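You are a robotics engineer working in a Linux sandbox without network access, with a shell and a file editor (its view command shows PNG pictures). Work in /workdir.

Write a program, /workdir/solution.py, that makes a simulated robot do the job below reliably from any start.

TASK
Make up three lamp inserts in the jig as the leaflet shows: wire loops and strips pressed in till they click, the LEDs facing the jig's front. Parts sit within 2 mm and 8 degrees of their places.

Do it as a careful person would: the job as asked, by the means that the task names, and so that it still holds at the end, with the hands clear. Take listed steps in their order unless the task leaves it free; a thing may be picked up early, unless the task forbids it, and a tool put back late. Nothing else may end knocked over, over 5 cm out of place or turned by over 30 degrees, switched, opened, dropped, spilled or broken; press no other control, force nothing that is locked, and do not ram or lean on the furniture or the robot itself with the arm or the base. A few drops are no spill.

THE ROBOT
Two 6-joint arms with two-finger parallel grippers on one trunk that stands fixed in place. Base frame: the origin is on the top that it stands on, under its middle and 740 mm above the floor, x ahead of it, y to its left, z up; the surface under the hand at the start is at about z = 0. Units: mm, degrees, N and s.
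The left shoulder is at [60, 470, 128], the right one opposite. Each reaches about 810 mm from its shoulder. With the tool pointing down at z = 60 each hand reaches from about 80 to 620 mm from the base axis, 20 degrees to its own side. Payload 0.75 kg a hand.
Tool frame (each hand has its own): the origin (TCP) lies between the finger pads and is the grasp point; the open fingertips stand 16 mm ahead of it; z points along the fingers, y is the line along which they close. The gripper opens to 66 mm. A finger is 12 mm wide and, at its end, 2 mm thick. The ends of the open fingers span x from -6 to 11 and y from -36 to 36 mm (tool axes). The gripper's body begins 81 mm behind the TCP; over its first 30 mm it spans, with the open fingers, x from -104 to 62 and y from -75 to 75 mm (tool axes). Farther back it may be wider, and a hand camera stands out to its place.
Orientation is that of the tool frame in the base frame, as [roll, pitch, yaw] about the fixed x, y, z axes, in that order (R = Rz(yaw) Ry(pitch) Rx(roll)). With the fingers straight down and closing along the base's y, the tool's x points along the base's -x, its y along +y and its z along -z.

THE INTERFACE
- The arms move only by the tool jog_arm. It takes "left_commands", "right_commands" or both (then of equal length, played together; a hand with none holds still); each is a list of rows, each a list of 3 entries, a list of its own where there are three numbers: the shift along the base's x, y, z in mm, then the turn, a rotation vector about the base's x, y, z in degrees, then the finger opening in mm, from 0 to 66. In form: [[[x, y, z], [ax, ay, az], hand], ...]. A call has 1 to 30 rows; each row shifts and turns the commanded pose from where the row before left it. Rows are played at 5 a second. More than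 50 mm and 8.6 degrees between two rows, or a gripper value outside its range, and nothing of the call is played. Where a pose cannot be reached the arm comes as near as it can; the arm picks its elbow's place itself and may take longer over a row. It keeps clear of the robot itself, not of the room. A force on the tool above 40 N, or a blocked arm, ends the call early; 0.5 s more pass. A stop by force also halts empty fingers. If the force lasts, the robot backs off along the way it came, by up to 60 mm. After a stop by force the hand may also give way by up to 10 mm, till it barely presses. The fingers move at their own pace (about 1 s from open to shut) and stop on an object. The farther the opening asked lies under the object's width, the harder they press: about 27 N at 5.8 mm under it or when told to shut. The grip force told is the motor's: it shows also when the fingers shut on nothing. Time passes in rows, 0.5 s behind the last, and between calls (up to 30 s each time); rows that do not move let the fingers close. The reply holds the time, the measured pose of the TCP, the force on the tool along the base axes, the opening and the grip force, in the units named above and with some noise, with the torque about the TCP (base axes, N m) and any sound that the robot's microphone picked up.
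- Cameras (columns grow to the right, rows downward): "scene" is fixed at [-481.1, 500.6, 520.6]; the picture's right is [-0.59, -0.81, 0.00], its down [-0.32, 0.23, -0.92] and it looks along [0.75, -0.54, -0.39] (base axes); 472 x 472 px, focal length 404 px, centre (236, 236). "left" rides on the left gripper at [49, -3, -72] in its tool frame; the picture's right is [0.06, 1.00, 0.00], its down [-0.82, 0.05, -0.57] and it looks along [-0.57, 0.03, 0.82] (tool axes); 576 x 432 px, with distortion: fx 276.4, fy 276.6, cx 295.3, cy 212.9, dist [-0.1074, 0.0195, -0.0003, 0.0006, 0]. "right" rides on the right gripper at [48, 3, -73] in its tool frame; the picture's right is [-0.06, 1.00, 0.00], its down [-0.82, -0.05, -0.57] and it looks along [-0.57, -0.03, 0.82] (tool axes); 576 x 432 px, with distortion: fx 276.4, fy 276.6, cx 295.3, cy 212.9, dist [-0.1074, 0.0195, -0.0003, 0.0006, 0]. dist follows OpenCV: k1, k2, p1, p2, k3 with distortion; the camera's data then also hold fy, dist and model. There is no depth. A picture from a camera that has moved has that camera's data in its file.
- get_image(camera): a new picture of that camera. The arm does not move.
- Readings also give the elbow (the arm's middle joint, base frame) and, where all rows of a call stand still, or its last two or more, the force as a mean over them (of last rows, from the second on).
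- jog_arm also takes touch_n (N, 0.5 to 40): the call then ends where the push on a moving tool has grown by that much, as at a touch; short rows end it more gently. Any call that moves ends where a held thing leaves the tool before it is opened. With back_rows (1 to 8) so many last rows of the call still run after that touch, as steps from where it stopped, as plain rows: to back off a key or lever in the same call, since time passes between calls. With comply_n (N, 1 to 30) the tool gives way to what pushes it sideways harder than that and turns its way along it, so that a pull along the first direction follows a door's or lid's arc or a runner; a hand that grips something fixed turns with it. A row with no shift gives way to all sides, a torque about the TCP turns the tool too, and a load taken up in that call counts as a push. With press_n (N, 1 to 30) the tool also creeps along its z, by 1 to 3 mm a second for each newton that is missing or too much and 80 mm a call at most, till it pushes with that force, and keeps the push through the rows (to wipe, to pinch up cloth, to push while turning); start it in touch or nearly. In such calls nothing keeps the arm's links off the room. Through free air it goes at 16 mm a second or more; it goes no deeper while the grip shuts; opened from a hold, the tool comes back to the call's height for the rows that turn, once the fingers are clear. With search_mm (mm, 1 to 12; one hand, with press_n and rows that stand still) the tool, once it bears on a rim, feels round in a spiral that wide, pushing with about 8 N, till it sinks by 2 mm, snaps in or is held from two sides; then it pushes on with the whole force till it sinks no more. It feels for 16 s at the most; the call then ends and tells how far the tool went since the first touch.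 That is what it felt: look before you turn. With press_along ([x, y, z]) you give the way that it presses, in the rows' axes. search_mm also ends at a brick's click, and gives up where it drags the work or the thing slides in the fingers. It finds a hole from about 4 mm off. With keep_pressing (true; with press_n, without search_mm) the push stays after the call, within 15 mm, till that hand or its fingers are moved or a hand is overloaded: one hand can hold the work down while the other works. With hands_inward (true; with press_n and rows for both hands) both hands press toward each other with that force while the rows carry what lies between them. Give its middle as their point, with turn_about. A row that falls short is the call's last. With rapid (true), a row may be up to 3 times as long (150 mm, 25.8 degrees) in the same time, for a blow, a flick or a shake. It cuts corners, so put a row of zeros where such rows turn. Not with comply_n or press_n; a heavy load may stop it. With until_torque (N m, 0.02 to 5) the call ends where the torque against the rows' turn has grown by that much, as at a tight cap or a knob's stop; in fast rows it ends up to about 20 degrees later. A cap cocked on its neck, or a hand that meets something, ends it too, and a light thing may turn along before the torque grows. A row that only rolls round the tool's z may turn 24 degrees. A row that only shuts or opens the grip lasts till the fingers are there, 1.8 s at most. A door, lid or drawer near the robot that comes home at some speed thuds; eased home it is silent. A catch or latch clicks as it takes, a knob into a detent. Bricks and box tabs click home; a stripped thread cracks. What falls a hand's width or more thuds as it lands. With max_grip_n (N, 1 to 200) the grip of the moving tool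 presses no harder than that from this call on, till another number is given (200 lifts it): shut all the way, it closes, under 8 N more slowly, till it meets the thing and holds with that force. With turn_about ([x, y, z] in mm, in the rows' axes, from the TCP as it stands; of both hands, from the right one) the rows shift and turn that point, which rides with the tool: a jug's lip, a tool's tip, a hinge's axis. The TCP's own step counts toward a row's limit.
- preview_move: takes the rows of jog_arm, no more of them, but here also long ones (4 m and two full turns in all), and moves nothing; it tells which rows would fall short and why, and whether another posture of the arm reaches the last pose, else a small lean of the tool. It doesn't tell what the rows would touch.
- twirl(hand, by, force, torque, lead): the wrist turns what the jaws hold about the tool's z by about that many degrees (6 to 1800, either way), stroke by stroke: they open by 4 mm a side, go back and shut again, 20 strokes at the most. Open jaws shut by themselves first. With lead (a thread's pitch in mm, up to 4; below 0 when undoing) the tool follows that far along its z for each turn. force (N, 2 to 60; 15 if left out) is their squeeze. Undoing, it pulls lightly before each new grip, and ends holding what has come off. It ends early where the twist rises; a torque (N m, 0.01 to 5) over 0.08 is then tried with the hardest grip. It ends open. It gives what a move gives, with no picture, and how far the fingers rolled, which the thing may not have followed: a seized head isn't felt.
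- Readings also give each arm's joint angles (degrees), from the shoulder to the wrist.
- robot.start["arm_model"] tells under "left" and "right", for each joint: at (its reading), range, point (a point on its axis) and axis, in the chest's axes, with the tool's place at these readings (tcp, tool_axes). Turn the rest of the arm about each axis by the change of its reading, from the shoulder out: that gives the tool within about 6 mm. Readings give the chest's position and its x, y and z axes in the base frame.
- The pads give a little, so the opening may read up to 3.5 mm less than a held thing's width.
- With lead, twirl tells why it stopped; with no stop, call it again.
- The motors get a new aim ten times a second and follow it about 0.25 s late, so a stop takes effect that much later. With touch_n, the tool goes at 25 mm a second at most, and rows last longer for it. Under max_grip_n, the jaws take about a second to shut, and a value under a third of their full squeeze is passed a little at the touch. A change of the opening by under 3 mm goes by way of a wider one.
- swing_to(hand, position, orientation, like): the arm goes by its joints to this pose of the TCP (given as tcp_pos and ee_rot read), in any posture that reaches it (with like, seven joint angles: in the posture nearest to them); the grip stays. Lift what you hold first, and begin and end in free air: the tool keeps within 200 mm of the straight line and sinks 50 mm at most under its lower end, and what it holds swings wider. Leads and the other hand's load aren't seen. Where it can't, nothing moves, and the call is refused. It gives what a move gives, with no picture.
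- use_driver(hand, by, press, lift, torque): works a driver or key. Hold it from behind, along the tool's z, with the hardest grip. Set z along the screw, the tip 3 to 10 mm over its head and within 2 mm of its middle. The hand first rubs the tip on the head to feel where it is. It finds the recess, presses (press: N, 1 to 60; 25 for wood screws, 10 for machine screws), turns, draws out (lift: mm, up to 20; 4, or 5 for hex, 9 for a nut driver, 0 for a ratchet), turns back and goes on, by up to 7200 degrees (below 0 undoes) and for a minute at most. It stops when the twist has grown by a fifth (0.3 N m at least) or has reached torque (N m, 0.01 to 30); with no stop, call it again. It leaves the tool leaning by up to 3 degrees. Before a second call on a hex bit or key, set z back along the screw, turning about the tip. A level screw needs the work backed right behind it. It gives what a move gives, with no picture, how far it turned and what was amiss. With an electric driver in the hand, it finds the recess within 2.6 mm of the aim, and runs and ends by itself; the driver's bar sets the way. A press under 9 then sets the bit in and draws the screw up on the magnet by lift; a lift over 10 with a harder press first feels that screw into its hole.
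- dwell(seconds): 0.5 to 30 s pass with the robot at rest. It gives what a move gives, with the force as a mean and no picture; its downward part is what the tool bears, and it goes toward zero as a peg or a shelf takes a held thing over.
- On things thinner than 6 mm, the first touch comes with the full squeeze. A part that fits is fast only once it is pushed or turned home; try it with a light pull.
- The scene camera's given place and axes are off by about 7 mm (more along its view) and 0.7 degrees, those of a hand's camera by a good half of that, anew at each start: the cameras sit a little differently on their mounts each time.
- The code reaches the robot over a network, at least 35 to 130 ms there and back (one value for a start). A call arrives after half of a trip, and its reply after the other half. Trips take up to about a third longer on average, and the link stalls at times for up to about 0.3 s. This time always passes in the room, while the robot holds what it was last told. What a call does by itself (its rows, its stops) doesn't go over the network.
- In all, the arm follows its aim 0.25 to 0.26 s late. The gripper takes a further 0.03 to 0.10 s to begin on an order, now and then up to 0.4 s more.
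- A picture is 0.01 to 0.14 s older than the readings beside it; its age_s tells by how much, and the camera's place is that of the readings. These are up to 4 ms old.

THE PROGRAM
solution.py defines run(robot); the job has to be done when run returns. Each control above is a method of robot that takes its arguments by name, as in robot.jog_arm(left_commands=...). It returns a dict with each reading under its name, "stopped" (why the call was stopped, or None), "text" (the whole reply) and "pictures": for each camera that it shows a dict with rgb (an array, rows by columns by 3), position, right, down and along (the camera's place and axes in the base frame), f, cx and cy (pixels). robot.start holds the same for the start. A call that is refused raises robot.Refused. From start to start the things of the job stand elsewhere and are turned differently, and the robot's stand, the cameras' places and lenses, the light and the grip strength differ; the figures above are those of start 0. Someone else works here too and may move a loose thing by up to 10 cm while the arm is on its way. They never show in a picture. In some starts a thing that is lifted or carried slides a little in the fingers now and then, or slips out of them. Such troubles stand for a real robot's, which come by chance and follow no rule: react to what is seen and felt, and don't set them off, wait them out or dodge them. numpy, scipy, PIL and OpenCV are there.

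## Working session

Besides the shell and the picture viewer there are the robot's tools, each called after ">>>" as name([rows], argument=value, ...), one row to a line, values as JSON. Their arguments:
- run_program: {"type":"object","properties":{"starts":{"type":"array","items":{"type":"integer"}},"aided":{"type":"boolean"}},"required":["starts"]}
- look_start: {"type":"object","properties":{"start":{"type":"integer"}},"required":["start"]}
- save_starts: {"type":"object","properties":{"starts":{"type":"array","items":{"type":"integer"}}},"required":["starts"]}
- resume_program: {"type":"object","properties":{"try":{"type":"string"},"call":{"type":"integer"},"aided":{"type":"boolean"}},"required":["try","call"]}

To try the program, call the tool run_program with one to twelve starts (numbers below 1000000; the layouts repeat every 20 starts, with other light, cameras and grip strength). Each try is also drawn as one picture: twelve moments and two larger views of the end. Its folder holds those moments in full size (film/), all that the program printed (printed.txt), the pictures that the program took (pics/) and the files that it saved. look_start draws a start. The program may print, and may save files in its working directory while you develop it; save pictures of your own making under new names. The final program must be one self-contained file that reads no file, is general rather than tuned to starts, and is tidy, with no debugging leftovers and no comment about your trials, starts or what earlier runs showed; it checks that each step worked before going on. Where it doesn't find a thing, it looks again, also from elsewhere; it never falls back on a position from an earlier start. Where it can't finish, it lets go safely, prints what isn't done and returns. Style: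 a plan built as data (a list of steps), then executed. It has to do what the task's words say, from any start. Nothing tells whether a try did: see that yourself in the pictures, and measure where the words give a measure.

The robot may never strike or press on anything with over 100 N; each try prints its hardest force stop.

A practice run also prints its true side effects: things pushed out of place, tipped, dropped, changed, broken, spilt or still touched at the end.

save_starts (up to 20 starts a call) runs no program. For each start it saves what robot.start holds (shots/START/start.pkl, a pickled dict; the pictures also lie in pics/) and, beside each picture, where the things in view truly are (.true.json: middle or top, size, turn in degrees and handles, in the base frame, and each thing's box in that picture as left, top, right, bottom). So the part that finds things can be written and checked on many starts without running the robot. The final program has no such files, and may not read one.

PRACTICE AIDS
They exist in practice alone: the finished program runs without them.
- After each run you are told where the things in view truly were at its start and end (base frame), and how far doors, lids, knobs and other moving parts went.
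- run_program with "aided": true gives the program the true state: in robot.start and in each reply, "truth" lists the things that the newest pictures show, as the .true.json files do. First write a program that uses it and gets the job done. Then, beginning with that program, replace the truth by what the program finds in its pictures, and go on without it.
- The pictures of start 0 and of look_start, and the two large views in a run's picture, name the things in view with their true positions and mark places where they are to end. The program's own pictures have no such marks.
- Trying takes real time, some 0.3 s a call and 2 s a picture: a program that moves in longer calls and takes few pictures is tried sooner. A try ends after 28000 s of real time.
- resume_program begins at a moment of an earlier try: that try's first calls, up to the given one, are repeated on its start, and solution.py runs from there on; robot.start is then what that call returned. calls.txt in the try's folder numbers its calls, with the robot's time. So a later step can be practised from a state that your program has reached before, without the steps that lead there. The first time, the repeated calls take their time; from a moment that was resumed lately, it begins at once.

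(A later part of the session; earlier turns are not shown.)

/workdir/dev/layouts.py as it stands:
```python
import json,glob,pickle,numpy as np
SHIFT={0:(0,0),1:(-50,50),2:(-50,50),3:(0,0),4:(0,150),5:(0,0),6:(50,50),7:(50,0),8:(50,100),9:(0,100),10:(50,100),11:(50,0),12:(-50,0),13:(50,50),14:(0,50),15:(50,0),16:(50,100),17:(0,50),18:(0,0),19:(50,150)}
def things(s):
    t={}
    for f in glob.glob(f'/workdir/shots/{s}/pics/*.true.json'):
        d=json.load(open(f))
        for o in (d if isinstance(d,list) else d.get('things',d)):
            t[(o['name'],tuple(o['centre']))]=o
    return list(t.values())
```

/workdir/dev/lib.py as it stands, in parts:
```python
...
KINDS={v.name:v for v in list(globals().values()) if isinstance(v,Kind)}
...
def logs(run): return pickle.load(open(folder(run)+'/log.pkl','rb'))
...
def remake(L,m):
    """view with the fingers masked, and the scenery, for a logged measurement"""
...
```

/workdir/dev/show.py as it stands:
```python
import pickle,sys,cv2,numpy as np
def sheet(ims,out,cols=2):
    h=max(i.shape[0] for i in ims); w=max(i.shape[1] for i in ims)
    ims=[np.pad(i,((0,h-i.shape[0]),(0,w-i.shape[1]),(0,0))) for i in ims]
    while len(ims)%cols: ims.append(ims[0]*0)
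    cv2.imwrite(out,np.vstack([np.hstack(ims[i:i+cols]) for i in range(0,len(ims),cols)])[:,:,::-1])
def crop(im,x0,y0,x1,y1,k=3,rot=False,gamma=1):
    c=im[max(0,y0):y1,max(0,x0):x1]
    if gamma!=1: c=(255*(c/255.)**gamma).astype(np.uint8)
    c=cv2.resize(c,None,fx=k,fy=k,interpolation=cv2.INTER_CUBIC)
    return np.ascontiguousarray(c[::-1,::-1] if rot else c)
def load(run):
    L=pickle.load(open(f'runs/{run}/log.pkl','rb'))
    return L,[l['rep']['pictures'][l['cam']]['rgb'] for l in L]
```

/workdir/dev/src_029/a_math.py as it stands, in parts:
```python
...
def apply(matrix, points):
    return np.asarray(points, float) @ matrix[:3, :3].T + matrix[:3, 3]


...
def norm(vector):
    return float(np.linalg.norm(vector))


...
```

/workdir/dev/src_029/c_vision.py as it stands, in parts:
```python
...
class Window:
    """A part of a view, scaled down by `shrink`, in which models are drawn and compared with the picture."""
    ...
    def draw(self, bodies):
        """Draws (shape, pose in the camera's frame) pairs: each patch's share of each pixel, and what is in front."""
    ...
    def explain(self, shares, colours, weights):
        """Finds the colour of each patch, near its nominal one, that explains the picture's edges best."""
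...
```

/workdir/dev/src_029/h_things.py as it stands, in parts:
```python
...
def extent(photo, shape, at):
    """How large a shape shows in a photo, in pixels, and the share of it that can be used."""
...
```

```bash
cd /workdir && cat src/g_arm.py src/j_grasps.py
```

```text
# ---------------------------------------------------------------- moving an arm

SIGNS = {"left": np.array([-1, 1, 1, -1, 1, -1]), "right": np.ones(6)}
SCATTER = np.array([0.1, 0.1, 0.16, 0.1, 0.1, 0.0])
SAG = np.array([0, 0.12, 0.16, 0.19, 0, 0])
STIFFNESS = np.array([0.75, 4.6, 3.96, 0.175, 0.65, 0.18])
MOST_BIAS = np.array([0.5, 0.8, 1.3, 0.7, 0.6, 0.6])
WIDE, TIP = 66.0, np.array([3.65, 0.0, 16.0])
JOINT_SETS = np.array(list(itertools.product((0, 1), repeat=6)))[1:]


class Trouble(Exception):
    """A step didn't go as it should."""


def tool_in(reply, side):
    return pose(reply[side + "_tcp_pos"], Rotation.from_euler("xyz", reply[side + "_ee_rot"], degrees=True).as_matrix())


def joints_in(reply, side):
    """The joint angles that agree best with the told angles and the told pose, which are both rounded."""
    told = np.delete(reply[side + "_joint angles"], 2) * SIGNS[side]
    tool, rough, weights = tool_in(reply, side), forward(side, told), np.repeat([20.0, 15.0], 3)
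    effect = jacobian(side, told) * weights[:, None]
    off = np.r_[tool[:3, 3] - rough[:3, 3], turn_of(tool[:3, :3] @ rough[:3, :3].T)] * weights
    return told + np.linalg.solve(effect.T @ effect + 900 * np.eye(6), effect.T @ off)


class Posture:
    """An arm at one moment. `read` holds the joint angles that the motors tell, `joints` those taken for true."""

    def __init__(self, belief, side, depends, read):
        self.belief, self.side, self.depends = belief, side, depends
        self.note(read)

    def note(self, read):
        self.read, self.levers = read, jacobian(self.side, read)[2]

    def offsets(self, levers):
        constant, sag = self.belief.mean[self.depends].reshape(2, 6)
        return constant + sag * levers

    def as_read(self, joints):
        return joints - self.offsets(jacobian(self.side, joints)[2])

    @property
    def joints(self):
        return self.read + self.offsets(self.levers)

    @property
    def at(self):
        return forward(self.side, self.joints)


class Arm(Posture):
    """One arm. Each joint comes to rest `droop` degrees short of its aim, give or take the `play` of its friction.

    To the list `sounds` it adds 1 for each part that is heard to click in, and -1 for each that pops out.
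    The set `adrift` names the arms whose aims aren't known, since a stop of one changes those of both.
    """

    def __init__(self, robot, belief, sounds, adrift, side):
        super().__init__(belief, side, belief.add([1.2] * 6 + [0, 0.03, 0.04, 0.08, 0.08, 0]), joints_in(robot.start, side))
        self.robot, self.sounds, self.adrift = robot, sounds, adrift
        self.opening, self.bias, self.grasp = WIDE, np.zeros(6), None
        self.take(robot.start)
        self.aim, self.last_look, self.sent = self.read, self.read, None
        mount = inv(tool_in(robot.start, side)) @ View(robot.start["pictures"][side]).read
        self.camera = Frame(belief, mount, (5, 5, 5, 0.4, 0.4, 0.4), self)
        self.pinch = Frame(belief, pose(TIP), np.zeros(6), self)

    @property
    def play(self):
        return np.array([0.28, 0.1 + 0.06 * abs(self.levers[1]), 0.44, 0.15, 0.11, 0.2])

    @property
    def droop(self):
        return self.bias + SAG * self.levers

    def note_droop(self, sense, gain):
        """Learns from the last move, in which each joint went up (1), down (-1) or stayed (0)."""
        lead = self.aim - self.read - self.droop
        lead = lead - np.where(sense == 0, np.clip(lead, -self.play, self.play), sense * self.play)
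        self.bias = np.clip(self.bias + gain * lead, -MOST_BIAS, MOST_BIAS)

    def take(self, reply):
        self.reply = reply
        self.note(joints_in(reply, self.side))
        self.width, self.squeeze = reply[self.side + "_gripper_width"], reply[self.side + "_finger_force"]
        self.sounds += [-1 if sound == "pop" else 1 for sound in re.findall("snap|click|pop", str(reply.get("heard")))]
        DEBUG(1 if reply.get("heard") or reply["stopped"] else 9, "heard", reply.get("heard"), reply["stopped"])
        if reply["stopped"] or "out of reach" in reply["text"]:
            self.aim = self.read + self.droop
            self.adrift.update(SHOULDER)
            raise Trouble(f"the {self.side} arm was stopped: {reply['stopped'] or 'out of reach'}")

    def call(self, control, **arguments):
        try:
            return getattr(self.robot, control)(**arguments)
        except self.robot.Refused as refusal:
            raise Trouble(f"{control} was refused: {refusal}") from None

    def steady(self):
        """Gives an arm that is adrift its aim anew."""
        if self.side in self.adrift:
            self.adrift.remove(self.side)
            self.sent, tool = forward(self.side, self.read), forward(self.side, self.aim)
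            angles = Rotation.from_matrix(tool[:3, :3]).as_euler("xyz", degrees=True)
            with contextlib.suppress(self.robot.Refused):
                reply = self.robot.swing_to(hand=self.side, position=tool[:3, 3].tolist(), orientation=angles.tolist(),
                                            like=np.insert(self.aim * SIGNS[self.side], 2, 0).tolist())
                self.sent = tool
                self.take(reply)

    def send(self, aims):
        """Plays one row for each of these joint aims. The robot rounds rows, so each makes up for the last one's rounding."""
        self.steady()
        for first in range(0, len(aims), 30):
            part, rows, sent = np.array(aims[first:first + 30]), [], self.sent
            for tool in forward(self.side, part):
                shift, spin = np.round((tool - sent)[:3, 3], 1), np.round(turn_of(tool[:3, :3] @ sent[:3, :3].T), 2)
                sent = pose(sent[:3, 3] + shift, turn(spin) @ sent[:3, :3])
                rows.append([shift.tolist(), spin.tolist(), float(self.opening)])
            reply = self.call("jog_arm", **{self.side + "_commands": rows})
            self.aim, self.sent = part[-1], sent
            self.take(reply)

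    def follow(self, path, pace=1.0):
        """Goes along a path of true joint angles that begins where the arm is, starting and ending gently."""
        path = between(path, 3.0)
        goal = self.as_read(path[-1]) + self.bias + SAG * jacobian(self.side, path[-1])[2]
        shift = np.linspace(self.read + self.droop - path[0], goal - path[-1], len(path))
        play, aims = self.play, [self.aim]
        slack = np.clip(self.aim - self.read - self.droop, -play, play)
        for step, target in zip(np.diff(path, axis=0), (path + shift)[1:]):
            slack = np.clip(slack + 6 * step, -play, play)
            aims.append(target + slack)
        tools = forward(self.side, np.array(aims))
        shifts = np.linalg.norm(np.diff(tools[:, :3, 3], axis=0), axis=1)
        turns = np.linalg.norm(np.diff(tools[:, :3, :3], axis=0), axis=(1, 2)) * np.degrees(1) / np.sqrt(2)
        gone = np.r_[0, np.cumsum(np.maximum(shifts / 44, turns / 8) / pace + 1e-9)]
        speeds = np.ones(2) * 0.35
        while speeds.sum() < gone[-1]:
            count = np.arange(1, len(speeds) + 2)
            speeds = np.minimum(1, 0.35 * np.minimum(count, count[::-1]))
        marks = np.cumsum(speeds) * gone[-1] / speeds.sum()
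        aims = np.stack([np.interp(marks, gone, angles) for angles in np.transpose(aims)], 1)
        self.arrive(aims, slack)
        self.note_droop(np.sign(slack) * (np.abs(path[-1] - path[max(len(path) - 10, 0)]) > 3 * play), 0.5)

    def arrive(self, aims, slack):
        """The robot ignores a very small change of its aim, so the last row is made to roll the tool a little."""
        aims, sense = np.array(aims), 1 if slack[5] >= 0 else -1
        aims[-1, 5] += sense * self.play[5] - slack[5]
        aims[-2, 5] = aims[-1, 5] - sense * max(1.3, sense * (aims[-1, 5] - aims[-2, 5]))
        self.send(aims)

    def glide(self, tool, pace=0.4):
        """Goes straight to a pose of the tool."""
        here = self.at
        shift, spin = tool[:3, 3] - here[:3, 3], turn_of(tool[:3, :3] @ here[:3, :3].T)
        tools = [pose(here[:3, 3] + shift * share, turn(spin * share) @ here[:3, :3]) for share in np.linspace(0, 1, 9)]
        path = inverse(self.side, np.array(tools))
        if in_range(path).min() < min(in_range(path[0]), 0) - 4 or np.abs(np.diff(path, axis=0)).max() > 25:
            raise Trouble(f"the {self.side} arm can't go straight on")
        self.follow(path, pace)

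    def error(self, tool, point):
        here = self.at
        return np.r_[apply(tool, point) - apply(here, point), turn_of(tool[:3, :3] @ here[:3, :3].T)]

    def advance(self, steps, free=True):
        """Turns the joints by small angles. Those that are to stay are aimed at the middle of their play."""
        before, slack = self.read, np.sign(steps) * self.play
        aim = self.read + self.droop + steps + slack
        self.arrive([(self.aim + aim) / 2, aim], slack)
        if free:
            self.note_droop(np.sign(self.read - before) * (np.abs(self.read - before) > 0.08), 0.3)
        DEBUG(2, "      dq", steps, "got", self.read - before, "bias", self.bias)

    def steps_for(self, move, point, tolerance):
        """Joint turns for a small move of a point of the tool. Each joint that turns adds scatter, so few do."""
        effect = jacobian(self.side, self.joints, point) / tolerance[:, None]
        wanted, effects = move / tolerance, effect * JOINT_SETS[:, None]
        steps = np.linalg.solve(effects.transpose(0, 2, 1) @ effects + 0.05 * np.eye(6), (wanted @ effects)[..., None])[..., 0]
        scatter = SCATTER * JOINT_SETS * np.linalg.norm(effect, axis=0)
        return steps[np.argmin(np.square(steps @ effect.T - wanted).sum(1) + 0.6 * np.square(scatter).sum(1))]

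    def shoulder_turn(self, joints, point, height):
        """The turn of the shoulder alone that raises a point of the tool by that much."""
        return np.eye(6)[1] * height / jacobian(self.side, joints, point)[2, 1]

    def settle(self, tool, point, tolerance, tries=8):
        """Brings a point of the tool to where it is in that pose, unless something is in the way."""
        if norm(self.error(tool, point)[:3]) > 12:
            self.glide(tool, 0.3)
        bias, gaps = self.bias, []
        while np.abs((off := self.error(tool, point)) / tolerance).max() > 1 and len(gaps) < tries:
            DEBUG(2, "    step", off)
            gaps.append(norm(off[:3]))
            if len(gaps) > 2 and min(gaps[-3:]) > max(3.5, 0.75 * gaps[-3]):
                self.bias = bias
                raise Trouble(f"something is in the {self.side} hand's way")
            self.advance(self.steps_for(off, point, tolerance))
        DEBUG(2, "   settled", off, len(gaps))

    def push(self, steps, force, point):
        """Turns the joints by small angles and has a point of the tool push with about that force beyond."""
        bearing = np.degrees(force @ jacobian(self.side, self.joints, point)[:3]) / 1000 / STIFFNESS
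        slack = np.sign(steps) * self.play
        aim = self.read + self.droop + steps + slack + bearing
        self.arrive([(self.aim + aim) / 2, aim], slack)

    def set_opening(self, opening):
        self.opening = opening
        self.send([self.aim])

    def photo(self):
        self.steady()
        return Photo(self, self.call("get_image", camera=self.side)["pictures"][self.side])


class Photo(View):
    """A view from the camera of an arm at rest. Its pose follows what is learnt about the arm later on."""

    def __init__(self, arm, shot):
        super().__init__(shot)
        self.arm, self.width, self.inside = arm, arm.width, self.usable
        self.posture, self.depends = Posture(arm.belief, arm.side, arm.depends, arm.read), arm.camera.depends
        self.hide()

    @property
    def at(self):
        return self.posture.at @ self.arm.camera.local

    def hide(self, bodies=()):
        """Leaves out the pixels that the hand's own fingers cover, and those of these (shape, pose) pairs."""
        self.usable, camera = self.inside, inv(self.at)
        for shape, at, margin in [(finger_shape(self.width), self.posture.at, 3), *((*body, 5) for body in bodies)]:
            hidden = rasterise(apply(camera @ at, shape.quads), self.f, self.centre, *self.size)[0] >= 0
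            self.usable = self.usable & (cv2.dilate(hidden.astype(np.uint8), np.ones((margin, margin), np.uint8)) == 0)

    @cached_property
    def features(self):
        """Maps of how much bluer than the table a pixel is, and whether it is pale or of the table's colour."""
        logs = np.log(np.maximum(cv2.GaussianBlur(self.image, (0, 0), 1.0), 0.02))
        sample = logs[::4, ::4][self.usable[::4, ::4]]
        tint = sample[:, 2] - sample[:, 0]
        red, green, blue = np.moveaxis(logs - np.median(sample[tint <= np.percentile(tint, 25)], 0), -1, 0)
        tint = blue - red

        def ramp(values, none, full):
            return np.clip((values - none) / (full - none), 0, 1)

        maps = {"blue": ramp(tint, 0, 0.6), "wood": ramp(tint, 0.18, 0.1) * ramp(red, -0.6, -0.45),
                "pale": ramp(tint, 0.08, 0.24) * ramp(green - (red + blue) / 2, -0.13, -0.07) * ramp(blue, 0.05, 0.3)}
        return {name: np.where(self.usable, values, np.nan).astype(np.float32) for name, values in maps.items()}


# ---------------------------------------------------------------- choosing a hand and a grasp

STANDOFF = 35.0


class Grasp:
    """A pose of the tool in a part's frame, with the middle of the fingers' ends at `tip`.

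    The tool leans about the line along which it closes; a positive lean puts its camera beneath.
    With a skew it comes at the part that much askew, and the fingers may turn the part as they shut.
    """

    def __init__(self, yaw, lean, tip, width, cost, skew=0):
        self.tool = pose(tip, turn(Z * yaw) @ turn(Y * -lean) @ DOWN) @ pose(-TIP)
        self.coming = flat(0, 0, 0, skew) @ self.tool
        self.width, self.opening, self.skew, self.cost = width, width + 14 + 2 * (skew != 0), skew, cost + (skew / 5) ** 2

    def holds(self, width):
        return max(self.width - 3.5, 0.14 * self.width) < width < self.width + 1.5 + 0.25 * abs(self.skew)


class Handling:
    """How a part is held and put in.

    It meets its holder's funnel `mouth` mm above its seat and is through it at `throat`. It takes up to `push` N.
    """

    def __init__(self, grasps, lift, mouth, throat, push, clicks):
        self.grasps, self.lift, self.mouth, self.throat, self.push, self.clicks = grasps, lift, mouth, throat, push, clicks


def dip(lean):
    return 5 * abs(np.sin(np.radians(lean)))


SKEWS = (0, 12, -12, 20, -20)
# across the cap's tower, along it, and along its block: yaws, the lowest height of the fingers, width, cost and skews
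CAP_HOLDS = [((90, 270), 14.2, 6.36, 0.2, SKEWS), ((0, 180), 14.2, 15.18, 2.0, SKEWS), ((0, 180), 6.0, 25.5, 0.0, (0,))]
HANDLING = {
    CAP: Handling([Grasp(yaw, lean, Z * (low + dip(lean)), width, ((lean - 5) / 25) ** 2 + cost, skew)
                   for yaws, low, width, cost, skews in CAP_HOLDS for yaw in yaws for skew in skews
                   for lean in (*range(-50, 51, 10), 55, 60, 68)], 30, 6.5, 4.0, 6, False),
    LOOP: Handling([Grasp(yaw, lean, Z * 17.4, 1.9, ((lean - 15) / 20) ** 2)
                    for yaw in (90, 270) for lean in range(-30, 51, 5)], 30, 5.9, 4.1, 12, True),
    STRIP: Handling([Grasp(yaw, lean, turn(Z * yaw) @ (2.5, 0, height), 1.8, ((lean - 60) / 15) ** 2 + ((height - 50) / 20) ** 2)
                     for yaw in (90, 270) for lean in range(60, 77, 4) for height in range(48, 80, 5)], 40, 8.5, 6.5, 12, True)}
STOWING = {LOOP: (LOOP_RACK, Handling([], 30, 5.3, 4.3, 6, False)), STRIP: (STRIP_RACK, Handling([], 40, 29.7, 27.0, 6, False))}


def backed(tool, distance):
    return tool @ pose(-Z * distance)


def effort(bench, arm, kind, at, part=None):
    """How awkward each of a kind's grasps is for an arm, to take a part or to leave one at a pose; infinite where it won't do."""
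    handling = HANDLING[kind]
    tools = at @ np.array([grasp.coming if part else grasp.tool for grasp in handling.grasps])
    joints = inverse(arm.side, np.array([tools, pose(Z * handling.lift) @ tools, backed(tools, STANDOFF)]))
    margin = np.where(np.ptp(joints, axis=0).max(1) < 50, in_range(joints).min(0), -1)
    for inset in bench.inside(part):
        margin[[inset.kind is STRIP or grasp.width < 20 for grasp in handling.grasps]] = -1
    near = [thing for thing in bench.things if thing.kind is not LEAFLET and norm((thing.at - at)[:2, 3]) < 30]
    obstacles = np.concatenate([bench.obstacles([part, *near, *map(bench.held, bench.arms.values())]), [TABLE]])
    openings, gap = np.array([grasp.opening for grasp in handling.grasps]), np.full(len(tools), -1.0)
    for opening in np.unique(openings[margin > 0]):
        these = (margin > 0) & (openings == opening)
        gap[these] = Room(arm.side, obstacles, hand_boxes(opening)).clearance(joints[:, these]).reshape(3, -1).min(0)
    cost = (np.square(np.maximum(0, 14 - margin) / 7) + np.square(np.maximum(0, 16 - gap) / 5)
            + np.square(np.maximum(0, 62 - joints[0, :, 2]) / 12))
    return np.where(gap > 2, cost, np.inf)


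class Way:
    """An arm and a grasp that take a part to a pose."""

    def __init__(self, cost, arm, part, grasp, goal):
        self.cost, self.arm, self.part, self.grasp, self.goal = cost, arm, part, grasp, goal


def likeness(grasps, others):
    """For each grasp, how many of the others come from much the same direction."""
    turns = np.array([grasp.coming[:3, :3] for grasp in grasps])
    return sum(np.exp(10 * ((turns * other.coming[:3, :3]).sum((1, 2)) - 3)) for other in others)


def choose(bench, parts, goals, extras=None):
    """The least awkward way to take one of these parts to one of these poses, each of which may have an extra cost."""
    kind, ways = parts[0].kind, []
    grasps, extras = HANDLING[kind].grasps, np.zeros(len(goals)) if extras is None else extras
    for arm in bench.arms.values():
        leaving = [effort(bench, arm, kind, goal) + extra for goal, extra in zip(goals, extras)]
        for part in parts:
            taking = effort(bench, arm, kind, part.at, part) + [grasp.cost for grasp in grasps] + 4 * likeness(grasps, part.misses)
            ways += [Way((taking + cost).min(), arm, part, grasps[(taking + cost).argmin()], goal) for cost, goal in zip(leaving, goals)]
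    return min(ways, key=lambda way: way.cost)


def free_spots(bench):
    """Places on the table near the jig with room for a cap and a hand."""
    jig, taken = bench.all(JIG)[0].at[:3, 3], covered(bench.obstacles(), 55)
    places = GRID[::12, ::12][~taken[::12, ::12]]
    return sorted(places, key=lambda place: norm(place - jig - (-110, 150, 0)))[:8]


def choose_stopover(bench, caps, goal):
    """The least awkward way to take a cap to a free spot, from which a new grasp takes it on to a pose."""
    spots = [flat(*place, yaw) for place in free_spots(bench) for yaw in range(0, 360, 45)]
    costs = np.array([grasp.cost for grasp in HANDLING[CAP].grasps])
    leaving = {arm: effort(bench, arm, CAP, goal) + costs for arm in bench.arms.values()}
    onward = [min((effort(bench, arm, CAP, spot) + cost).min() for arm, cost in leaving.items()) for spot in spots]
    return choose(bench, caps, spots, onward)
```

```bash
cd /workdir && cat src/b_shapes_core.py src/b_shapes_parts.py dev/harness.py dev/lib.py dev/o.sh dev/n.sh dev/ed.py
```

```text
# ---------------------------------------------------------------- shapes of the parts and fixtures

WOOD, WHITE, SHADE, GREY = (165, 130, 82), (190, 190, 182), (135, 128, 122), (118, 126, 124)
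DARK, BLACK, COPPER = (62, 64, 60), (24, 22, 22), (120, 76, 45)
BLUE, NAVY, PLATE, BOARD = (55, 80, 125), (26, 42, 72), (78, 58, 54), (100, 75, 46)
STEEL, RUST = (135, 140, 160), (105, 48, 28)

BOARD_TOP, POST_X, POST_TOP, TOWER_TOP, STRIP_LENGTH = 12.0, 11.92, 9.74, 21.2, 288.0
RINGS = [flat(0, y, 0, 180) for y in (-90, 0, 90)]
LOOP_HOLDERS = [flat(x, y, 0, 90) for x in (-26, 26) for y in (-45, 0, 45)]
STRIP_HOLDERS = [flat(0, y, 0, 180) for y in (58, 0, -58)]


def oblong(x0, x1, y0, y1, z):
    return np.array([[x0, y0, z], [x1, y0, z], [x1, y1, z], [x0, y1, z]], float)


def centred(x, y, half_x, half_y, z):
    return oblong(x - half_x, x + half_x, y - half_y, y + half_y, z)


def circle(radius, z, sides=32, start=0.0, end=360.0):
    angles = np.radians(np.linspace(start, end, sides + 1))
    return np.stack([radius * np.cos(angles), radius * np.sin(angles), np.full(sides + 1, float(z))], 1)


class Shape:
    """Quads, anticlockwise from outside, in patches of one colour each. What lies over `height` isn't matched."""

    def __init__(self, height=np.inf):
        self.height = height
        self.quads, self.patch, self.colours = np.zeros((0, 4, 3)), np.zeros(0, int), np.zeros((0, 3))

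    @property
    def corners(self):
        return self.quads[self.quads[..., 2] <= self.height]

    def add(self, quads, colour):
        quads = np.reshape(quads, (-1, 4, 3))
        self.patch = np.r_[self.patch, np.full(len(quads), len(self.colours))]
        self.quads, self.colours = np.concatenate([self.quads, quads]), np.vstack([self.colours, colour])
        return self

    def strip(self, first, second, colour, patches=1):
        """The surface between two lines."""
        for quads in np.array_split(np.stack([first[:-1], first[1:], second[1:], second[:-1]], 1), patches):
            self.add(quads, colour)
        return self

    def sleeve(self, first, second, colour, patches=4):
        """The surface between two closed outlines."""
        return self.strip(np.vstack([first, first[:1]]), np.vstack([second, second[:1]]), colour, patches)

    def block(self, top, foot, colour, side):
        return self.add(top, colour).sleeve(top * [1, 1, 0] + Z * foot, top, side)

    def socket(self, outlines, foot, colour, side, funnel):
        """A post with a funnelled hole, from the outlines of its top, its mouth and its throat."""
        top, mouth, throat = outlines
        self.sleeve(top * [1, 1, 0] + Z * foot, top, side).sleeve(top, mouth, colour, 1)
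        return self.sleeve(mouth, throat, funnel).add(throat, DARK)

    def join(self, other, at):
        self.patch = np.r_[self.patch, other.patch + len(self.colours)]
        self.quads = np.concatenate([self.quads, apply(at, other.quads)])
        self.colours = np.vstack([self.colours, other.colours])
        return self


def cap_shape():
    """Origin under the middle of the disc, x toward the tab."""
    shape = Shape()
    profile = ((21, 0), (21, 1.86), (19.75, 1.86), (19.75, 3.76), (18.41, 3.76), (18.41, 1.36), (0, 1.36))
    for outer, inner, colour in zip(profile, profile[1:], (SHADE, WHITE, SHADE, WHITE, GREY, GREY)):
        shape.strip(circle(*outer), circle(*inner), colour, 4 if inner[0] else 1)
    shape.block(centred(0, 0, 6.48, 12.76, 12.54), 1.36, WHITE, SHADE)
    tower = [centred(0, 0, 3.18, 7.59, TOWER_TOP), centred(0, 0, 2.4, 6.81, TOWER_TOP), centred(0, 0, 1, 5.35, 19.24)]
    shape.socket(tower, 12.54, WHITE, SHADE, SHADE)
    for x, y in itertools.product((POST_X, -POST_X), (6.95, -6.95)):
        post = [centred(x, y, half, half, z) for half, z in ((2.85, POST_TOP), (2.23, POST_TOP), (0.72, 7.92))]
        shape.socket(post, 1.36, GREY, DARK, (85, 90, 88))
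    shape.block(oblong(19.8, 25.31, -2.46, 2.46, 3.8), 0, WHITE, SHADE)
    shape.block(oblong(9.1, 14.3, -3.97, 3.97, 4.93), 1.36, COPPER, DARK)
    shape.add([centred(3.5, 10.89, 1.5, 0.3, 12.6), centred(3.5, 10.89, 0.3, 1.5, 12.6)], DARK)
    shape.add([centred(0, y, 2.4, 0.3, 12.6) for y in (7.81, -7.81)], DARK)
    return shape.add([centred(0, y, 2.29, 1.71, 12.6) for y in (11.05, -11.05)], (110, 100, 96))


def loop_shape():
    """Origin between the tips of the pins, z up, y from leg to leg."""
    def wire(path, radius):
        along = np.gradient(path, axis=0)
        across = np.cross(along / np.linalg.norm(along, axis=1, keepdims=True), X)
        section = circle(radius, 0, 8)[None]
        rings = path[:, None] + section[..., :1] * X + section[..., 1:2] * across[:, None]
        return np.stack([rings[:-1, :-1], rings[:-1, 1:], rings[1:, 1:], rings[1:, :-1]], 2)

    arch = [(0, 7.05 * x, 17.36 + 6.68 * y) for x, y, _ in circle(1, 0, 10, 0, 180)]
    body = wire(np.array([(0, 7.05, 5), (0, 7.05, 16.4), *arch, (0, -7.05, 16.4), (0, -7.05, 5)]), 0.95)
    shape = Shape()
    for part in np.split(body, (2, 5, 9, 12)):
        shape.add(part, (185, 183, 180))
    for y in (7.05, -7.05):
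        shape.add(wire(np.array([(0, y, 0), (0, y, 5.0)]), 0.5), (110, 105, 100))
    return shape


def strip_shape():
    """Origin in the middle of the lower end, z up, the LEDs toward x."""
    shape, heights = Shape(100), np.linspace(0, STRIP_LENGTH, 25)[:, None] * Z
    edges = [corner + heights for corner in centred(0, 0, 0.5, 5, 0)]
    for first, second, colour in zip(edges, np.roll(edges, -1, 0), (RUST, STEEL, RUST, RUST)):
        shape.strip(second, first, colour, 8)
    face = pose(X * 0.7, turn(Y * 90))
    shape.add(apply(face, [centred(-15.3, y, 1.0, 1.0, 0) for y in (2.5, -2.5)]), (150, 125, 110))
    shape.add(apply(face, [centred(-25.8, -0.8, 2.2, 0.9, 0), centred(-25.8, 2.8, 2.2, 0.6, 0)]), (70, 70, 80))
    return shape.add(apply(face, [centred(-z, 0, 1.7, 1.6, 0) for z in np.arange(50, 280, 28.0)]), (175, 170, 120))


def ring_shape():
    """Origin in the middle, on the plate; the gap is toward x."""
    def outline(radius, z):
        line = circle(radius, z, 17, 10, 350)
        line[[0, -1], 1] = 3.84, -3.84
        return line

    lines = [outline(*corner) for corner in ((27.2, 0), (27.2, 6.48), (23.53, 6.48), (21.59, 4.04), (21.59, 0))]
    ring = Shape()
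    for outer, inner, colour, patches in zip(lines, lines[1:], (NAVY, BLUE, BLUE, NAVY), (4, 2, 6, 4)):
        ring.strip(outer, inner, colour, patches)
    return ring.add([lines[n][0] for n in (0, 1, 2, 4)], NAVY).add([lines[n][-1] for n in (4, 2, 1, 0)], NAVY)


def plate_shape():
    """The jig without its rings. Origin in the middle one, on the plate; the front is toward -x."""
    front, back = (np.linspace((x, -139.8, 0), (x, 139.8, 0), 15) for x in (-52, 43.7))
    rim = np.vstack([back, front[::-1]])
    shape = Shape().strip(back, front, PLATE, 3).sleeve(rim - Z * BOARD_TOP, rim, (40, 25, 20), 6)
    return shape.add(oblong(-48.6, -37.4, -48.2, 48.2, 0.2), (170, 168, 160))


def rack_shape(board, holder, slot, height, seats):
    """Origin in the middle of the board's top."""
    shape = Shape().block(centred(0, 0, *board, 0), -BOARD_TOP, BOARD, (60, 42, 22))
    top, mouth = centred(0, 0, *holder, height), centred(0, 0, *slot, height)
    for seat in seats:
        shape.join(Shape().sleeve(top * [1, 1, 0], top, (36, 54, 90)).sleeve(top, mouth, BLUE, 1).add(mouth, NAVY), seat)
    return shape


def finger_shape(opening):
    """Both fingers, in the tool's frame."""
    tip, middle = oblong(-1.3, 8.6, 0, 2, 16), oblong(-16.2, 16.7, 4.1, 20, -25)
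    root, carriage = oblong(-27, 25, 7, 25, -55), oblong(-27, 25, 7, 25, -75)
    finger = Shape().add(tip, BLACK).sleeve(middle, tip, BLACK).sleeve(root, middle, BLACK).sleeve(carriage, root, BLACK)
    shape = Shape().join(finger, pose(Y * opening / 2))
    finger.quads = (finger.quads * [1, -1, 1])[:, ::-1]
    return shape.join(finger, pose(-Y * opening / 2))


def finger_edges(opening):
    """Points on the edges that a hand's camera sees as the outline of its fingers, and those edges' directions."""
    edges = (((16.74, 20.05, -25), (8.57, 2.05, 16), 24), ((7.7, 0, 16), (-0.4, 0, 16), 5), ((-1.28, -0.09, 16), (-21.65, 5.61, -40), 24))
    points, directions = [], []
    for sign, (first, last, count) in itertools.product((1, -1), edges):
        line = (np.linspace(first, last, count + 2)[1:-1] + Y * opening / 2) * [1, sign, 1]
        points.append(line)
        directions.append(np.gradient(line, axis=0) * sign)
    return np.concatenate(points), np.concatenate(directions)


def leaflet_shape():
    """Origin in the middle of the face's lower edge; it faces -x and leans back."""
    return Shape().join(Shape().add(oblong(0, 297, -210, 210, 0), WHITE), pose(rotation=turn(Y * -63)))


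import pickle, time, traceback, os, sys, io
np.set_printoptions(precision=2, suppress=True, linewidth=220)
NOTES, MEASURES, REC = [], [], None
def DEBUG(level, *what):
    global BENCH
    call = REC.count if REC else 0
    if what[0] == '==':
        BENCH = what[-1]; what = what[:-1] + ('wall', round(time.time() - REC.t0))
        if what[1] >= LAST: raise Enough()
        if what[1] and not os.path.exists(f'state{what[1]}.pkl'): save_state(f'state{what[1]}.pkl', (BENCH, what[1], REC.count))
    if level == 3:
        _, photo, thing, guess, doubt, found, good = what
        MEASURES.append((call, thing.kind.name, guess, found.at, found.score, good, doubt, photo.arm.camera.local, photo.width,
                         [(t.kind.name, inv(photo.at) @ t.at) for t in BENCH.things if t is not thing and t.kind is not LEAFLET]))
        what = ('  see', thing.kind.name, good, round(found.score, 2), 'inn', twist_of(inv(guess) @ found.at), 'prior', np.sqrt(np.diag(doubt)), 'noise', np.sqrt(np.diag(noise_of(found, thing.kind))))
    line = f'[{call}] ' + ' '.join(f'{w:.2f}' if isinstance(w, float) else str(w) for w in what)
    NOTES.append(line)
    if level <= LOUD: print(line)
class Enough(Exception): pass
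class Recorder:
    def __init__(s, robot, count=0):
        s._r = robot; s.start = robot.start; s.Refused = robot.Refused; s.log = {count: ('start', {}, robot.start)}; s.t0 = time.time(); s.count = count
    def __getattr__(s, name):
        def call(**k):
            r = getattr(s._r, name)(**k); s.count += 1; s.log[s.count] = (name, k, r); return r
        return call
def named():
    grasps = {id(g): f'HANDLING[{k}].grasps[{n}]' for k in ('CAP', 'LOOP', 'STRIP') for n, g in enumerate(HANDLING[globals()[k]].grasps)}
    return grasps | {id(v): k for k, v in globals().items() if k != 'Bench' and isinstance(v, (Kind, Recorder)) or k != 'Bench' and isinstance(v, type) and v.__module__ == Kind.__module__}
def save_state(path, state):
    names = named()
    class P(pickle.Pickler):
        def persistent_id(s, o):
            if isinstance(o, Photo): return 'NOTHING'
            return names.get(id(o))
        def reducer_override(s, o):
            if id(type(o)) in names: return object.__new__, (type(o),), o.__dict__
            return NotImplemented
    with open(path, 'wb') as f: P(f).dump(state)
NOTHING = None
def load_state(path):
    class U(pickle.Unpickler):
        def persistent_load(s, k): return eval(k)
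    return U(open(path, 'rb')).load()
real_run, RealBench = run, Bench
def resumed(robot):
    global BENCH
    BENCH, first, REC.count = load_state(RESUME); REC.log = {}
    for k, v in dict(lost=[], surveyed=True, sounds=[1] * sum(t.home for t in BENCH.things if t.kind in (LOOP, STRIP))).items(): BENCH.__dict__.setdefault(k, v)
    adrift = set(SHOULDER)
    for a in BENCH.arms.values(): a.sounds = BENCH.sounds; a.__dict__.setdefault('adrift', adrift)
    for t in BENCH.things: t.__dict__.setdefault('slot', t.nominal)
    return BENCH
def run(robot):
    global REC, Bench
    REC = Recorder(robot)
    try:
        if RESUME:
            b = resumed(robot); Bench = lambda robot: b
        (globals().get('experiment') or real_run)(REC)
    except Enough: pass
    except Exception: DEBUG(0, traceback.format_exc())
    pickle.dump((REC.log, MEASURES), open('log.pkl', 'wb')); open('notes.txt', 'w').write('\n'.join(NOTES))
    print('calls', REC.count, 'pics', sum(n == 'get_image' for n, _, _ in REC.log.values()), 'wall', round(time.time() - REC.t0), 'cpu', round(time.process_time()))
import pickle,time,sys,os,json,glob
for f in sorted(glob.glob('/workdir/src/*.py')): exec(compile(open(f).read(),f,'exec'))
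LAST,LOUD,RESUME=99,1,''
for f in ('dev/show.py','dev/layouts.py','dev/harness.py'): exec(open('/workdir/'+f).read())
t=open('/workdir/dev/tools.py').read()
exec(t[t.index('def overlay'):t.index('def light_blob')]); exec(t[t.index('def calibrate'):t.index('def crude_mask')]); exec(t[t.index('def tcp_of'):])
KINDS={v.name:v for v in list(globals().values()) if isinstance(v,Kind)}
def folder(run): return glob.glob(f'/workdir/runs/{run}*')[0]
def logs(run): return pickle.load(open(folder(run)+'/log.pkl','rb'))
def view_of(L,call):
    n,k,r=L[call]; return View(r['pictures'][k['camera']])
def remake(L,m):
    """view with the fingers masked, and the scenery, for a logged measurement"""
    v=view_of(L,m[0]); hidden=rasterise(apply(inv(m[7]),finger_shape(m[8]).quads),v.f,v.centre,*v.size)[0]>=0
    v.usable=v.usable&(cv2.dilate(hidden.astype(np.uint8),np.ones((3,3),np.uint8))==0)
    def bounds(p): q=v.pixels(p); return q.min(0),q.max(0)
    lo,hi=bounds(apply(m[2],KINDS[m[1]].shape.corners)); around=[]
    for name,at in m[9]:
        p=apply(at,KINDS[name].shape.corners); a,b=bounds(p)
        if p[:,2].max()>20 and (a<hi+8).all() and (b>lo-8).all(): around.append((KINDS[name].shape,at))
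    return v,around
#!/bin/bash
grep -E "TROUBLE|==|chosen|stopover|heard \[|heard [a-z]" /workdir/runs/$1/notes.txt | grep -v "heard None None" | cut -c1-${2:-120} | sed 's/ wall.*//'
#!/bin/bash
# n.sh RUN FIRST LAST [grep -v pattern]
awk -v a=$2 -v b=$3 '{c=substr($1,2)+0; if (c>=a && c<=b) print}' /workdir/runs/$1/notes.txt | grep -vE "heard None None|${4:-dq \[}" | sed 's/  */ /g; s/\[ /[/g; s/ noise .*//' | cut -c1-${5:-170}
def sub(p,*pairs):
    s=open(p).read()
    for a,b in pairs:
        assert s.count(a)==1,(p,a,s.count(a))
        s=s.replace(a,b)
    open(p,'w').write(s)
def cut(p,first,last,new):
    s=open(p).read(); a=s.index(first); b=s.index(last,a) if last else len(s)
    open(p,'w').write(s[:a]+new+s[b:])
```

```bash
cd /workdir && ls runs | tail -20; dev/o.sh 029_start41 100 | head -60; cat dev/seen.py
```

```text
027_start30
027_start31
027_start32
027_start33
027_start35
028_start29
029_start41
029_start42
029_start43
029_start44
029_start46
029_start48
029_start49
029_start50
029_start51
029_start52
029_start54
029_start59
030_start52
031_start52
[0] == 0 find the jig, the racks and the leaflet
[18] == 1 cap in the right ring
[18] chosen cap 0.27 left [328.24  79.46  -0.  ] 6.36 0.24
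[46] == 2 cap in the left ring
[46] chosen cap 0.68 left [ 95.35 -13.62  -0.  ] 6.36 0.56
[73] == 3 cap in the middle ring
[73] chosen cap 1.11 left [227.68 325.99   0.  ] 25.50 0.36
[95] == 4 back loop in the left ring
[95] chosen loop 0.56 right [ 195.02 -222.71   12.02] 1.90 0.56
[110] TROUBLE something is in the right hand's way
[111] == 4 back loop in the left ring
[119] TROUBLE something is in the right hand's way
[120] == 4 back loop in the left ring
[127] TROUBLE something is in the right hand's way
[128] == 4 back loop in the left ring
[135] TROUBLE something is in the right hand's way
[136] == 4 back loop in the left ring
[143] TROUBLE something is in the right hand's way
[144] == 4 back loop in the left ring
[151] TROUBLE something is in the right hand's way
[152] == 4 back loop in the left ring
[159] TROUBLE something is in the right hand's way
[160] == 4 back loop in the left ring
[167] TROUBLE something is in the right hand's way
[168] == 5 front loop in the left ring
[176] TROUBLE something is in the right hand's way
[176] == 5 front loop in the left ring
[184] TROUBLE something is in the right hand's way
[184] == 5 front loop in the left ring
[192] TROUBLE something is in the right hand's way
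[192] == 5 front loop in the left ring
[200] TROUBLE something is in the right hand's way
[200] == 5 front loop in the left ring
[208] TROUBLE something is in the right hand's way
[208] == 5 front loop in the left ring
[216] TROUBLE something is in the right hand's way
[216] == 5 front loop in the left ring
[224] TROUBLE something is in the right hand's way
[224] == 5 front loop in the left ring
[232] TROUBLE something is in the right hand's way
[232] == 6 back loop in the middle ring
[240] TROUBLE something is in the right hand's way
[241] == 6 back loop in the middle ring
[254] TROUBLE something is in the right hand's way
[255] == 6 back loop in the middle ring
[276] TROUBLE something is in the right hand's way
[277] == 6 back loop in the middle ring
[385] TROUBLE something is in the right hand's way
[386] == 6 back loop in the middle ring
[394] TROUBLE something is in the right hand's way
[395] == 6 back loop in the middle ring
[403] TROUBLE something is in the right hand's way
[404] == 6 back loop in the middle ring
[412] TROUBLE something is in the right hand's way
[413] == 6 back loop in the middle ring
[421] TROUBLE something is in the right hand's way
[422] == 7 front loop in the middle ring
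[430] TROUBLE something is in the right hand's way
[431] == 7 front loop in the middle ring
[438] TROUBLE something is in the right hand's way
# seen.py RUN FIRST LAST [kind] : overlays of the measurements between two calls
exec(open('/workdir/dev/lib.py').read())
L,M=logs(sys.argv[1]); ims=[]
for m in M:
    if int(sys.argv[2])<=m[0]<=int(sys.argv[3]) and (len(sys.argv)<5 or m[1] in sys.argv[4].split(',')):
        ims.append(lab(overlay(view_of(L,m[0]),[(KINDS[m[1]].shape,m[3])],size=230),f'{m[0]} {m[1]} {m[4]:.2f} {m[5]}'))
sheet(ims,'/workdir/view/a.png',3)
```

```bash
cd /workdir && dev/n.sh 029_start41 95 119 "dq \[|step|settled" 190; echo; dev/o.sh 029_start50 100 | head -24
```

```text
[95] see ring True 0.77 inn [0.35 -0.15 -0.01 0.06 -0.07 -0.16] prior [0.65 0.61 0.65 0.27 0.33 0.34]
[95] see cap True 0.75 inn [-1.35 0.36 0.98 -0.2 -0.02 -0.42] prior [0.56 0.44 0.66 1.02 1.03 2.02]
[95] seated False True [-0.35 0.25 -0.01 -0.18 -0.12 -0.39]
[95] == 4 back loop in the left ring wall 224
[95] chosen loop 0.56 right [195.02 -222.71 12.02] 1.90 0.56
[97] see loop rack True 0.52 inn [-2.56 1.23 -1.2 0.08 0.65 -0.28] prior [5.67 9.44 5.4 1.7 1.17 1.89]
[97] see loop True 0.92 inn [-0.14 -0.61 -0.01 -0.23 3.07 0.86] prior [0.56 0.85 0.47 2.03 4.02 2.03]
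[99] see loop rack True 0.59 inn [-0.1 0.14 -0.16 -0.02 -0.04 -0.04] prior [0.54 0.52 0.58 0.39 0.34 0.33]
[99] see loop True 0.91 inn [0.02 -0.04 -0.21 0.61 0.42 -0.23] prior [0.37 0.61 0.33 1.61 1.27 1.3 ]
[101] shut 1.40 33.00 [-0.15 0.17 0.76 0.25 -0.03 0.12]
[102] vantage 160.00 17.83 30.47 60.00 0.00 12.00 [28.13] [-98.71 -3.95 149.18 88.1 53.84 -138.84]
[105] see loop True 0.46 inn [0.75 -2.41 18.75 1.64 0.23 0.89] prior [7.93 8.47 9.51 3.07 1.9 1.98]
[105] see jig True 0.55 inn [-1.77 6.24 -10.89 1.49 0.87 0.21] prior [5.26 2.88 5.18 1.2 1.28 1.24]
[105] see cap True 0.69 inn [0.57 -0.26 -0.2 0.23 0.57 0.09] prior [0.78 0.77 0.76 0.77 0.8 1.2 ]
[106] see loop True 0.62 inn [0.19 0.47 -0.32 0.49 0.36 -0.35] prior [0.28 1.31 1.17 2.1 0.64 0.65]
[106] see jig False 0.16 inn [1.16 2.32 -0.72 0.42 -0.46 0.26] prior [5.23 2.64 1.42 0.44 0.97 0.89]
[106] see jig False 0.28 inn [-0.04 2.97 3.16 0.65 0.48 -1.03] prior [5.88 3.46 2.74 0.66 1.07 0.98]
[106] see cap False 0.47 inn [-1.87 -3.22 10.65 -1.17 0.15 1.57] prior [5.21 2.61 1.37 0.67 1.11 1.09]
[106] see cap False 0.48 inn [-1.87 -2.99 10.94 -0.83 0.08 1.99] prior [6.01 3.64 3.54 3.11 3.23 6.11]
[106] doubt [True True True] [4.75 2.48 1.01 2.08 1.21 1.27] pinch [0.55 0.05 -1.06 -0.1 1.22 0.14]
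[110] TROUBLE something is in the right hand's way
[111] == 4 back loop in the left ring wall 276
[111] vantage 160.00 18.13 30.47 60.00 0.00 12.00 [27.02] [-98.87 -3.87 149.14 87.99 53.93 -138.89]
[114] see loop True 0.42 inn [0.12 2.59 -0.29 1.72 -0.14 -0.03] prior [5.37 3.4 3.27 2.89 1.24 1.22]
[114] see jig True 0.74 inn [-1.39 -0.63 -0.3 -0.15 0.08 -0.4 ] prior [0.54 0.57 0.5 0.22 0.32 0.25]
[114] see cap True 0.65 inn [0.29 0.46 -0.48 0.04 0.36 -2.39] prior [0.54 0.46 0.44 0.71 0.73 1.17]
[115] see loop True 0.56 inn [0.2 0.33 0.13 -0.94 -0.41 -0.43] prior [0.24 1.42 1.27 2.45 0.6 0.66]
[115] see jig False 0.13 inn [-1.22 2.93 0.23 0.73 0.42 -0.79] prior [5.32 2.88 1.77 0.5 1.04 0.98]
[115] see jig False 0.15 inn [1.31 3.06 1.93 0.5 -0.23 0.27] prior [5.91 3.58 2.93 0.7 1.14 1.07]
[115] see cap False 0.43 inn [-2.15 -3.63 12.68 -0.64 -0.45 0.98] prior [5.38 2.73 1.86 0.71 1.18 1.19]
[115] see cap False 0.44 inn [-2.21 -3.29 12.98 -0.01 -0.64 1.42] prior [6.12 3.66 3.74 3.12 3.26 6.13]
[115] doubt [True True True] [5.04 2.72 1.46 2.42 1.28 1.35] pinch [0.91 0.07 -1.21 -0.16 1.62 0.22]
[119] TROUBLE something is in the right hand's way

[0] == 0 find the jig, the racks and the leaflet
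[18] == 1 cap in the right ring
[18] chosen cap 0.27 left [330.59 287.9   -0.  ] 6.36 0.24
[56] == 2 cap in the left ring
[56] chosen cap 0.27 left [418.25 142.26  -0.  ] 6.36 0.24
[78] == 3 cap in the middle ring
[78] chosen cap 0.20 left [435.94 229.58   0.  ] 25.50 0.04
[98] == 4 back loop in the left ring
[98] chosen loop 5.23 right [ 285.08 -175.44   11.99] 1.90 2.25
[125] heard snap None
[131] == 5 front loop in the left ring
[131] chosen loop 3.97 right [ 336.9  -175.35   12.  ] 1.90 1.56
[149] heard snap None
[156] == 6 back loop in the middle ring
[156] chosen loop 0.46 right [ 336.47 -220.06   12.02] 1.90 0.25
[175] heard snap None
[181] == 7 front loop in the middle ring
[181] chosen loop 0.25 right [ 284.33 -219.77   12.02] 1.90 0.25
[211] heard snap None
[217] == 8 back loop in the right ring
[217] chosen loop 0.00 right [ 284.28 -129.55   11.98] 1.90 0.00
[266] TROUBLE the loop doesn't sit right
[266] == 8 back loop in the right ring
[276] TROUBLE the fingers didn't get hold of the loop
```

```bash
cd /workdir && cat > dev/gain.py <<'EOF'
exec(open('/workdir/dev/lib.py').read())
def gain_of(view, shape, at, around):
    size,_=extent(view,shape,at); fine=max(1.0,size/120)
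    w=Window(view,apply(at,shape.corners),fine)
    if w.empty: return np.nan,np.nan
    shares,colours,owner,_=w.draw([(shape,at),*around])
    used=(cv2.dilate((owner==0).astype(np.uint8),np.ones((5,5),np.uint8))>0)&w.usable
    if used.sum()<30: return np.nan,np.nan
    wt=used.astype(np.float32)
    a=np.square(w.explain(shares,colours,wt)[1]).sum(); e=np.square(w.edges[used]).sum()
    b=np.square(w.explain(*w.draw(around)[:2],wt)[1]).sum() if around else e
    return 1-a/e,1-a/b
out=[]
for run in sys.argv[1:]:
    L,M=logs(run)
    for m in M:
        if m[1] in('loop','strip','cap') and m[4]>0.15 and m[0]<420:
            v,around=remake(L,m); s,g=gain_of(v,KINDS[m[1]].shape,m[3],around)
            out.append((run,m[0],m[1],L[m[0]][1]['camera'],norm(m[3][:3,3]),m[4],s,g,m[5],m[8]))
pickle.dump(out,open('/workdir/dev/gain_%s.pkl'%sys.argv[1],'wb'))
EOF
export OMP_NUM_THREADS=1
(python3 dev/gain.py 029_start41 029_start42 029_start43 029_start44 029_start46 029_start48 &
python3 dev/gain.py 029_start50 029_start49 029_start51 029_start52 029_start54 029_start59; wait)
python3 - <<'EOF'
import pickle,numpy as np
np.set_printoptions(precision=2,suppress=True,linewidth=200)
o=pickle.load(open('/workdir/dev/gain_029_start41.pkl','rb'))+pickle.load(open('/workdir/dev/gain_029_start50.pkl','rb'))
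good=[r for r in o if r[0][-2:] in('42','43','44','46','48','49','51','59') and r[8]]
for kind in('loop','strip','cap'):
  for name,f in(('held own',lambda r:r[9]<{'loop':3,'strip':3,'cap':27}[kind] and r[4]<115),('watcher',lambda r:r[9]>60),('sight',lambda r:{'loop':3,'strip':3,'cap':27}[kind]<=r[9]<=60)):
    a=np.array([(r[5],r[6],r[7]) for r in good if r[2]==kind and f(r)])
    if len(a): print(kind,name,len(a),'score',np.nanpercentile(a[:,0],[0,2,10,50,90]),'re',np.nanpercentile(a[:,1],[0,2,10,50,90]),'gain',np.nanpercentile(a[:,2],[0,2,10,50,90]))
for run,a,b in(('029_start41',100,140),('029_start50',217,280)):
  for r in o:
    if r[0]==run and a<=r[1]<=b and r[2]=='loop': print(r[1],r[3],round(r[4]),np.array(r[5:8]),r[8])
EOF
```

```text
loop held own 91 score [0.44 0.5  0.6  0.76 0.84] re [0.44 0.51 0.61 0.77 0.84] gain [0.37 0.42 0.55 0.71 0.81]
loop watcher 78 score [0.32 0.33 0.42 0.62 0.82] re [0.04 0.12 0.17 0.29 0.53] gain [0.03 0.06 0.15 0.24 0.4 ]
loop sight 96 score [0.76 0.82 0.86 0.92 0.94] re [0.78 0.83 0.87 0.92 0.95] gain [0.76 0.78 0.82 0.9  0.93]
strip held own 24 score [0.7  0.71 0.74 0.79 0.87] re [0.72 0.72 0.76 0.81 0.87] gain [0.46 0.52 0.65 0.78 0.84]
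strip watcher 49 score [0.36 0.38 0.45 0.6  0.74] re [0.28 0.29 0.32 0.42 0.52] gain [0.27 0.27 0.3  0.4  0.47]
strip sight 72 score [0.58 0.61 0.66 0.82 0.89] re [0.59 0.62 0.69 0.82 0.89] gain [0.28 0.33 0.53 0.77 0.85]
cap held own 49 score [0.49 0.51 0.62 0.71 0.82] re [0.49 0.51 0.62 0.71 0.82] gain [0.49 0.49 0.61 0.69 0.8 ]
cap watcher 212 score [0.57 0.63 0.65 0.71 0.76] re [0.57 0.63 0.67 0.71 0.77] gain [0.39 0.53 0.58 0.65 0.7 ]
cap sight 26 score [0.68 0.69 0.71 0.76 0.8 ] re [0.69 0.69 0.71 0.76 0.8 ] gain [0.66 0.67 0.69 0.74 0.8 ]
105 left 149 [0.46 0.25 0.25] True
106 right 113 [0.62 0.63 0.62] True
114 left 160 [0.42 0.24 0.24] True
115 right 113 [0.56 0.55 0.54] True
123 left 157 [0.47 0.28 0.28] True
124 right 112 [0.64 0.62 0.62] True
131 left 157 [0.54 0.32 0.32] True
132 right 111 [0.7 0.7 0.7] True
139 left 155 [0.5  0.31 0.31] True
140 right 111 [0.77 0.76 0.76] True
219 right 143 [0.94 0.95 0.94] True
221 right 122 [0.92 0.92 0.86] True
227 left 174 [0.52 0.36 0.36] True
228 right 102 [0.77 0.8  0.79] True
231 left 197 [0.64 0.16 0.05] True
232 right 101 [0.74 0.75 0.67] True
243 right 100 [0.75 0.77 0.68] True
252 right 100 [0.8  0.82 0.73] True
262 right 101 [0.67 0.68 0.58] True
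269 left 137 [ 0.6   0.61 -1.29] True
271 left 121 [ 0.62  0.65 -0.99] True
280 right 144 [ 0.64  0.69 -0.56] True
```

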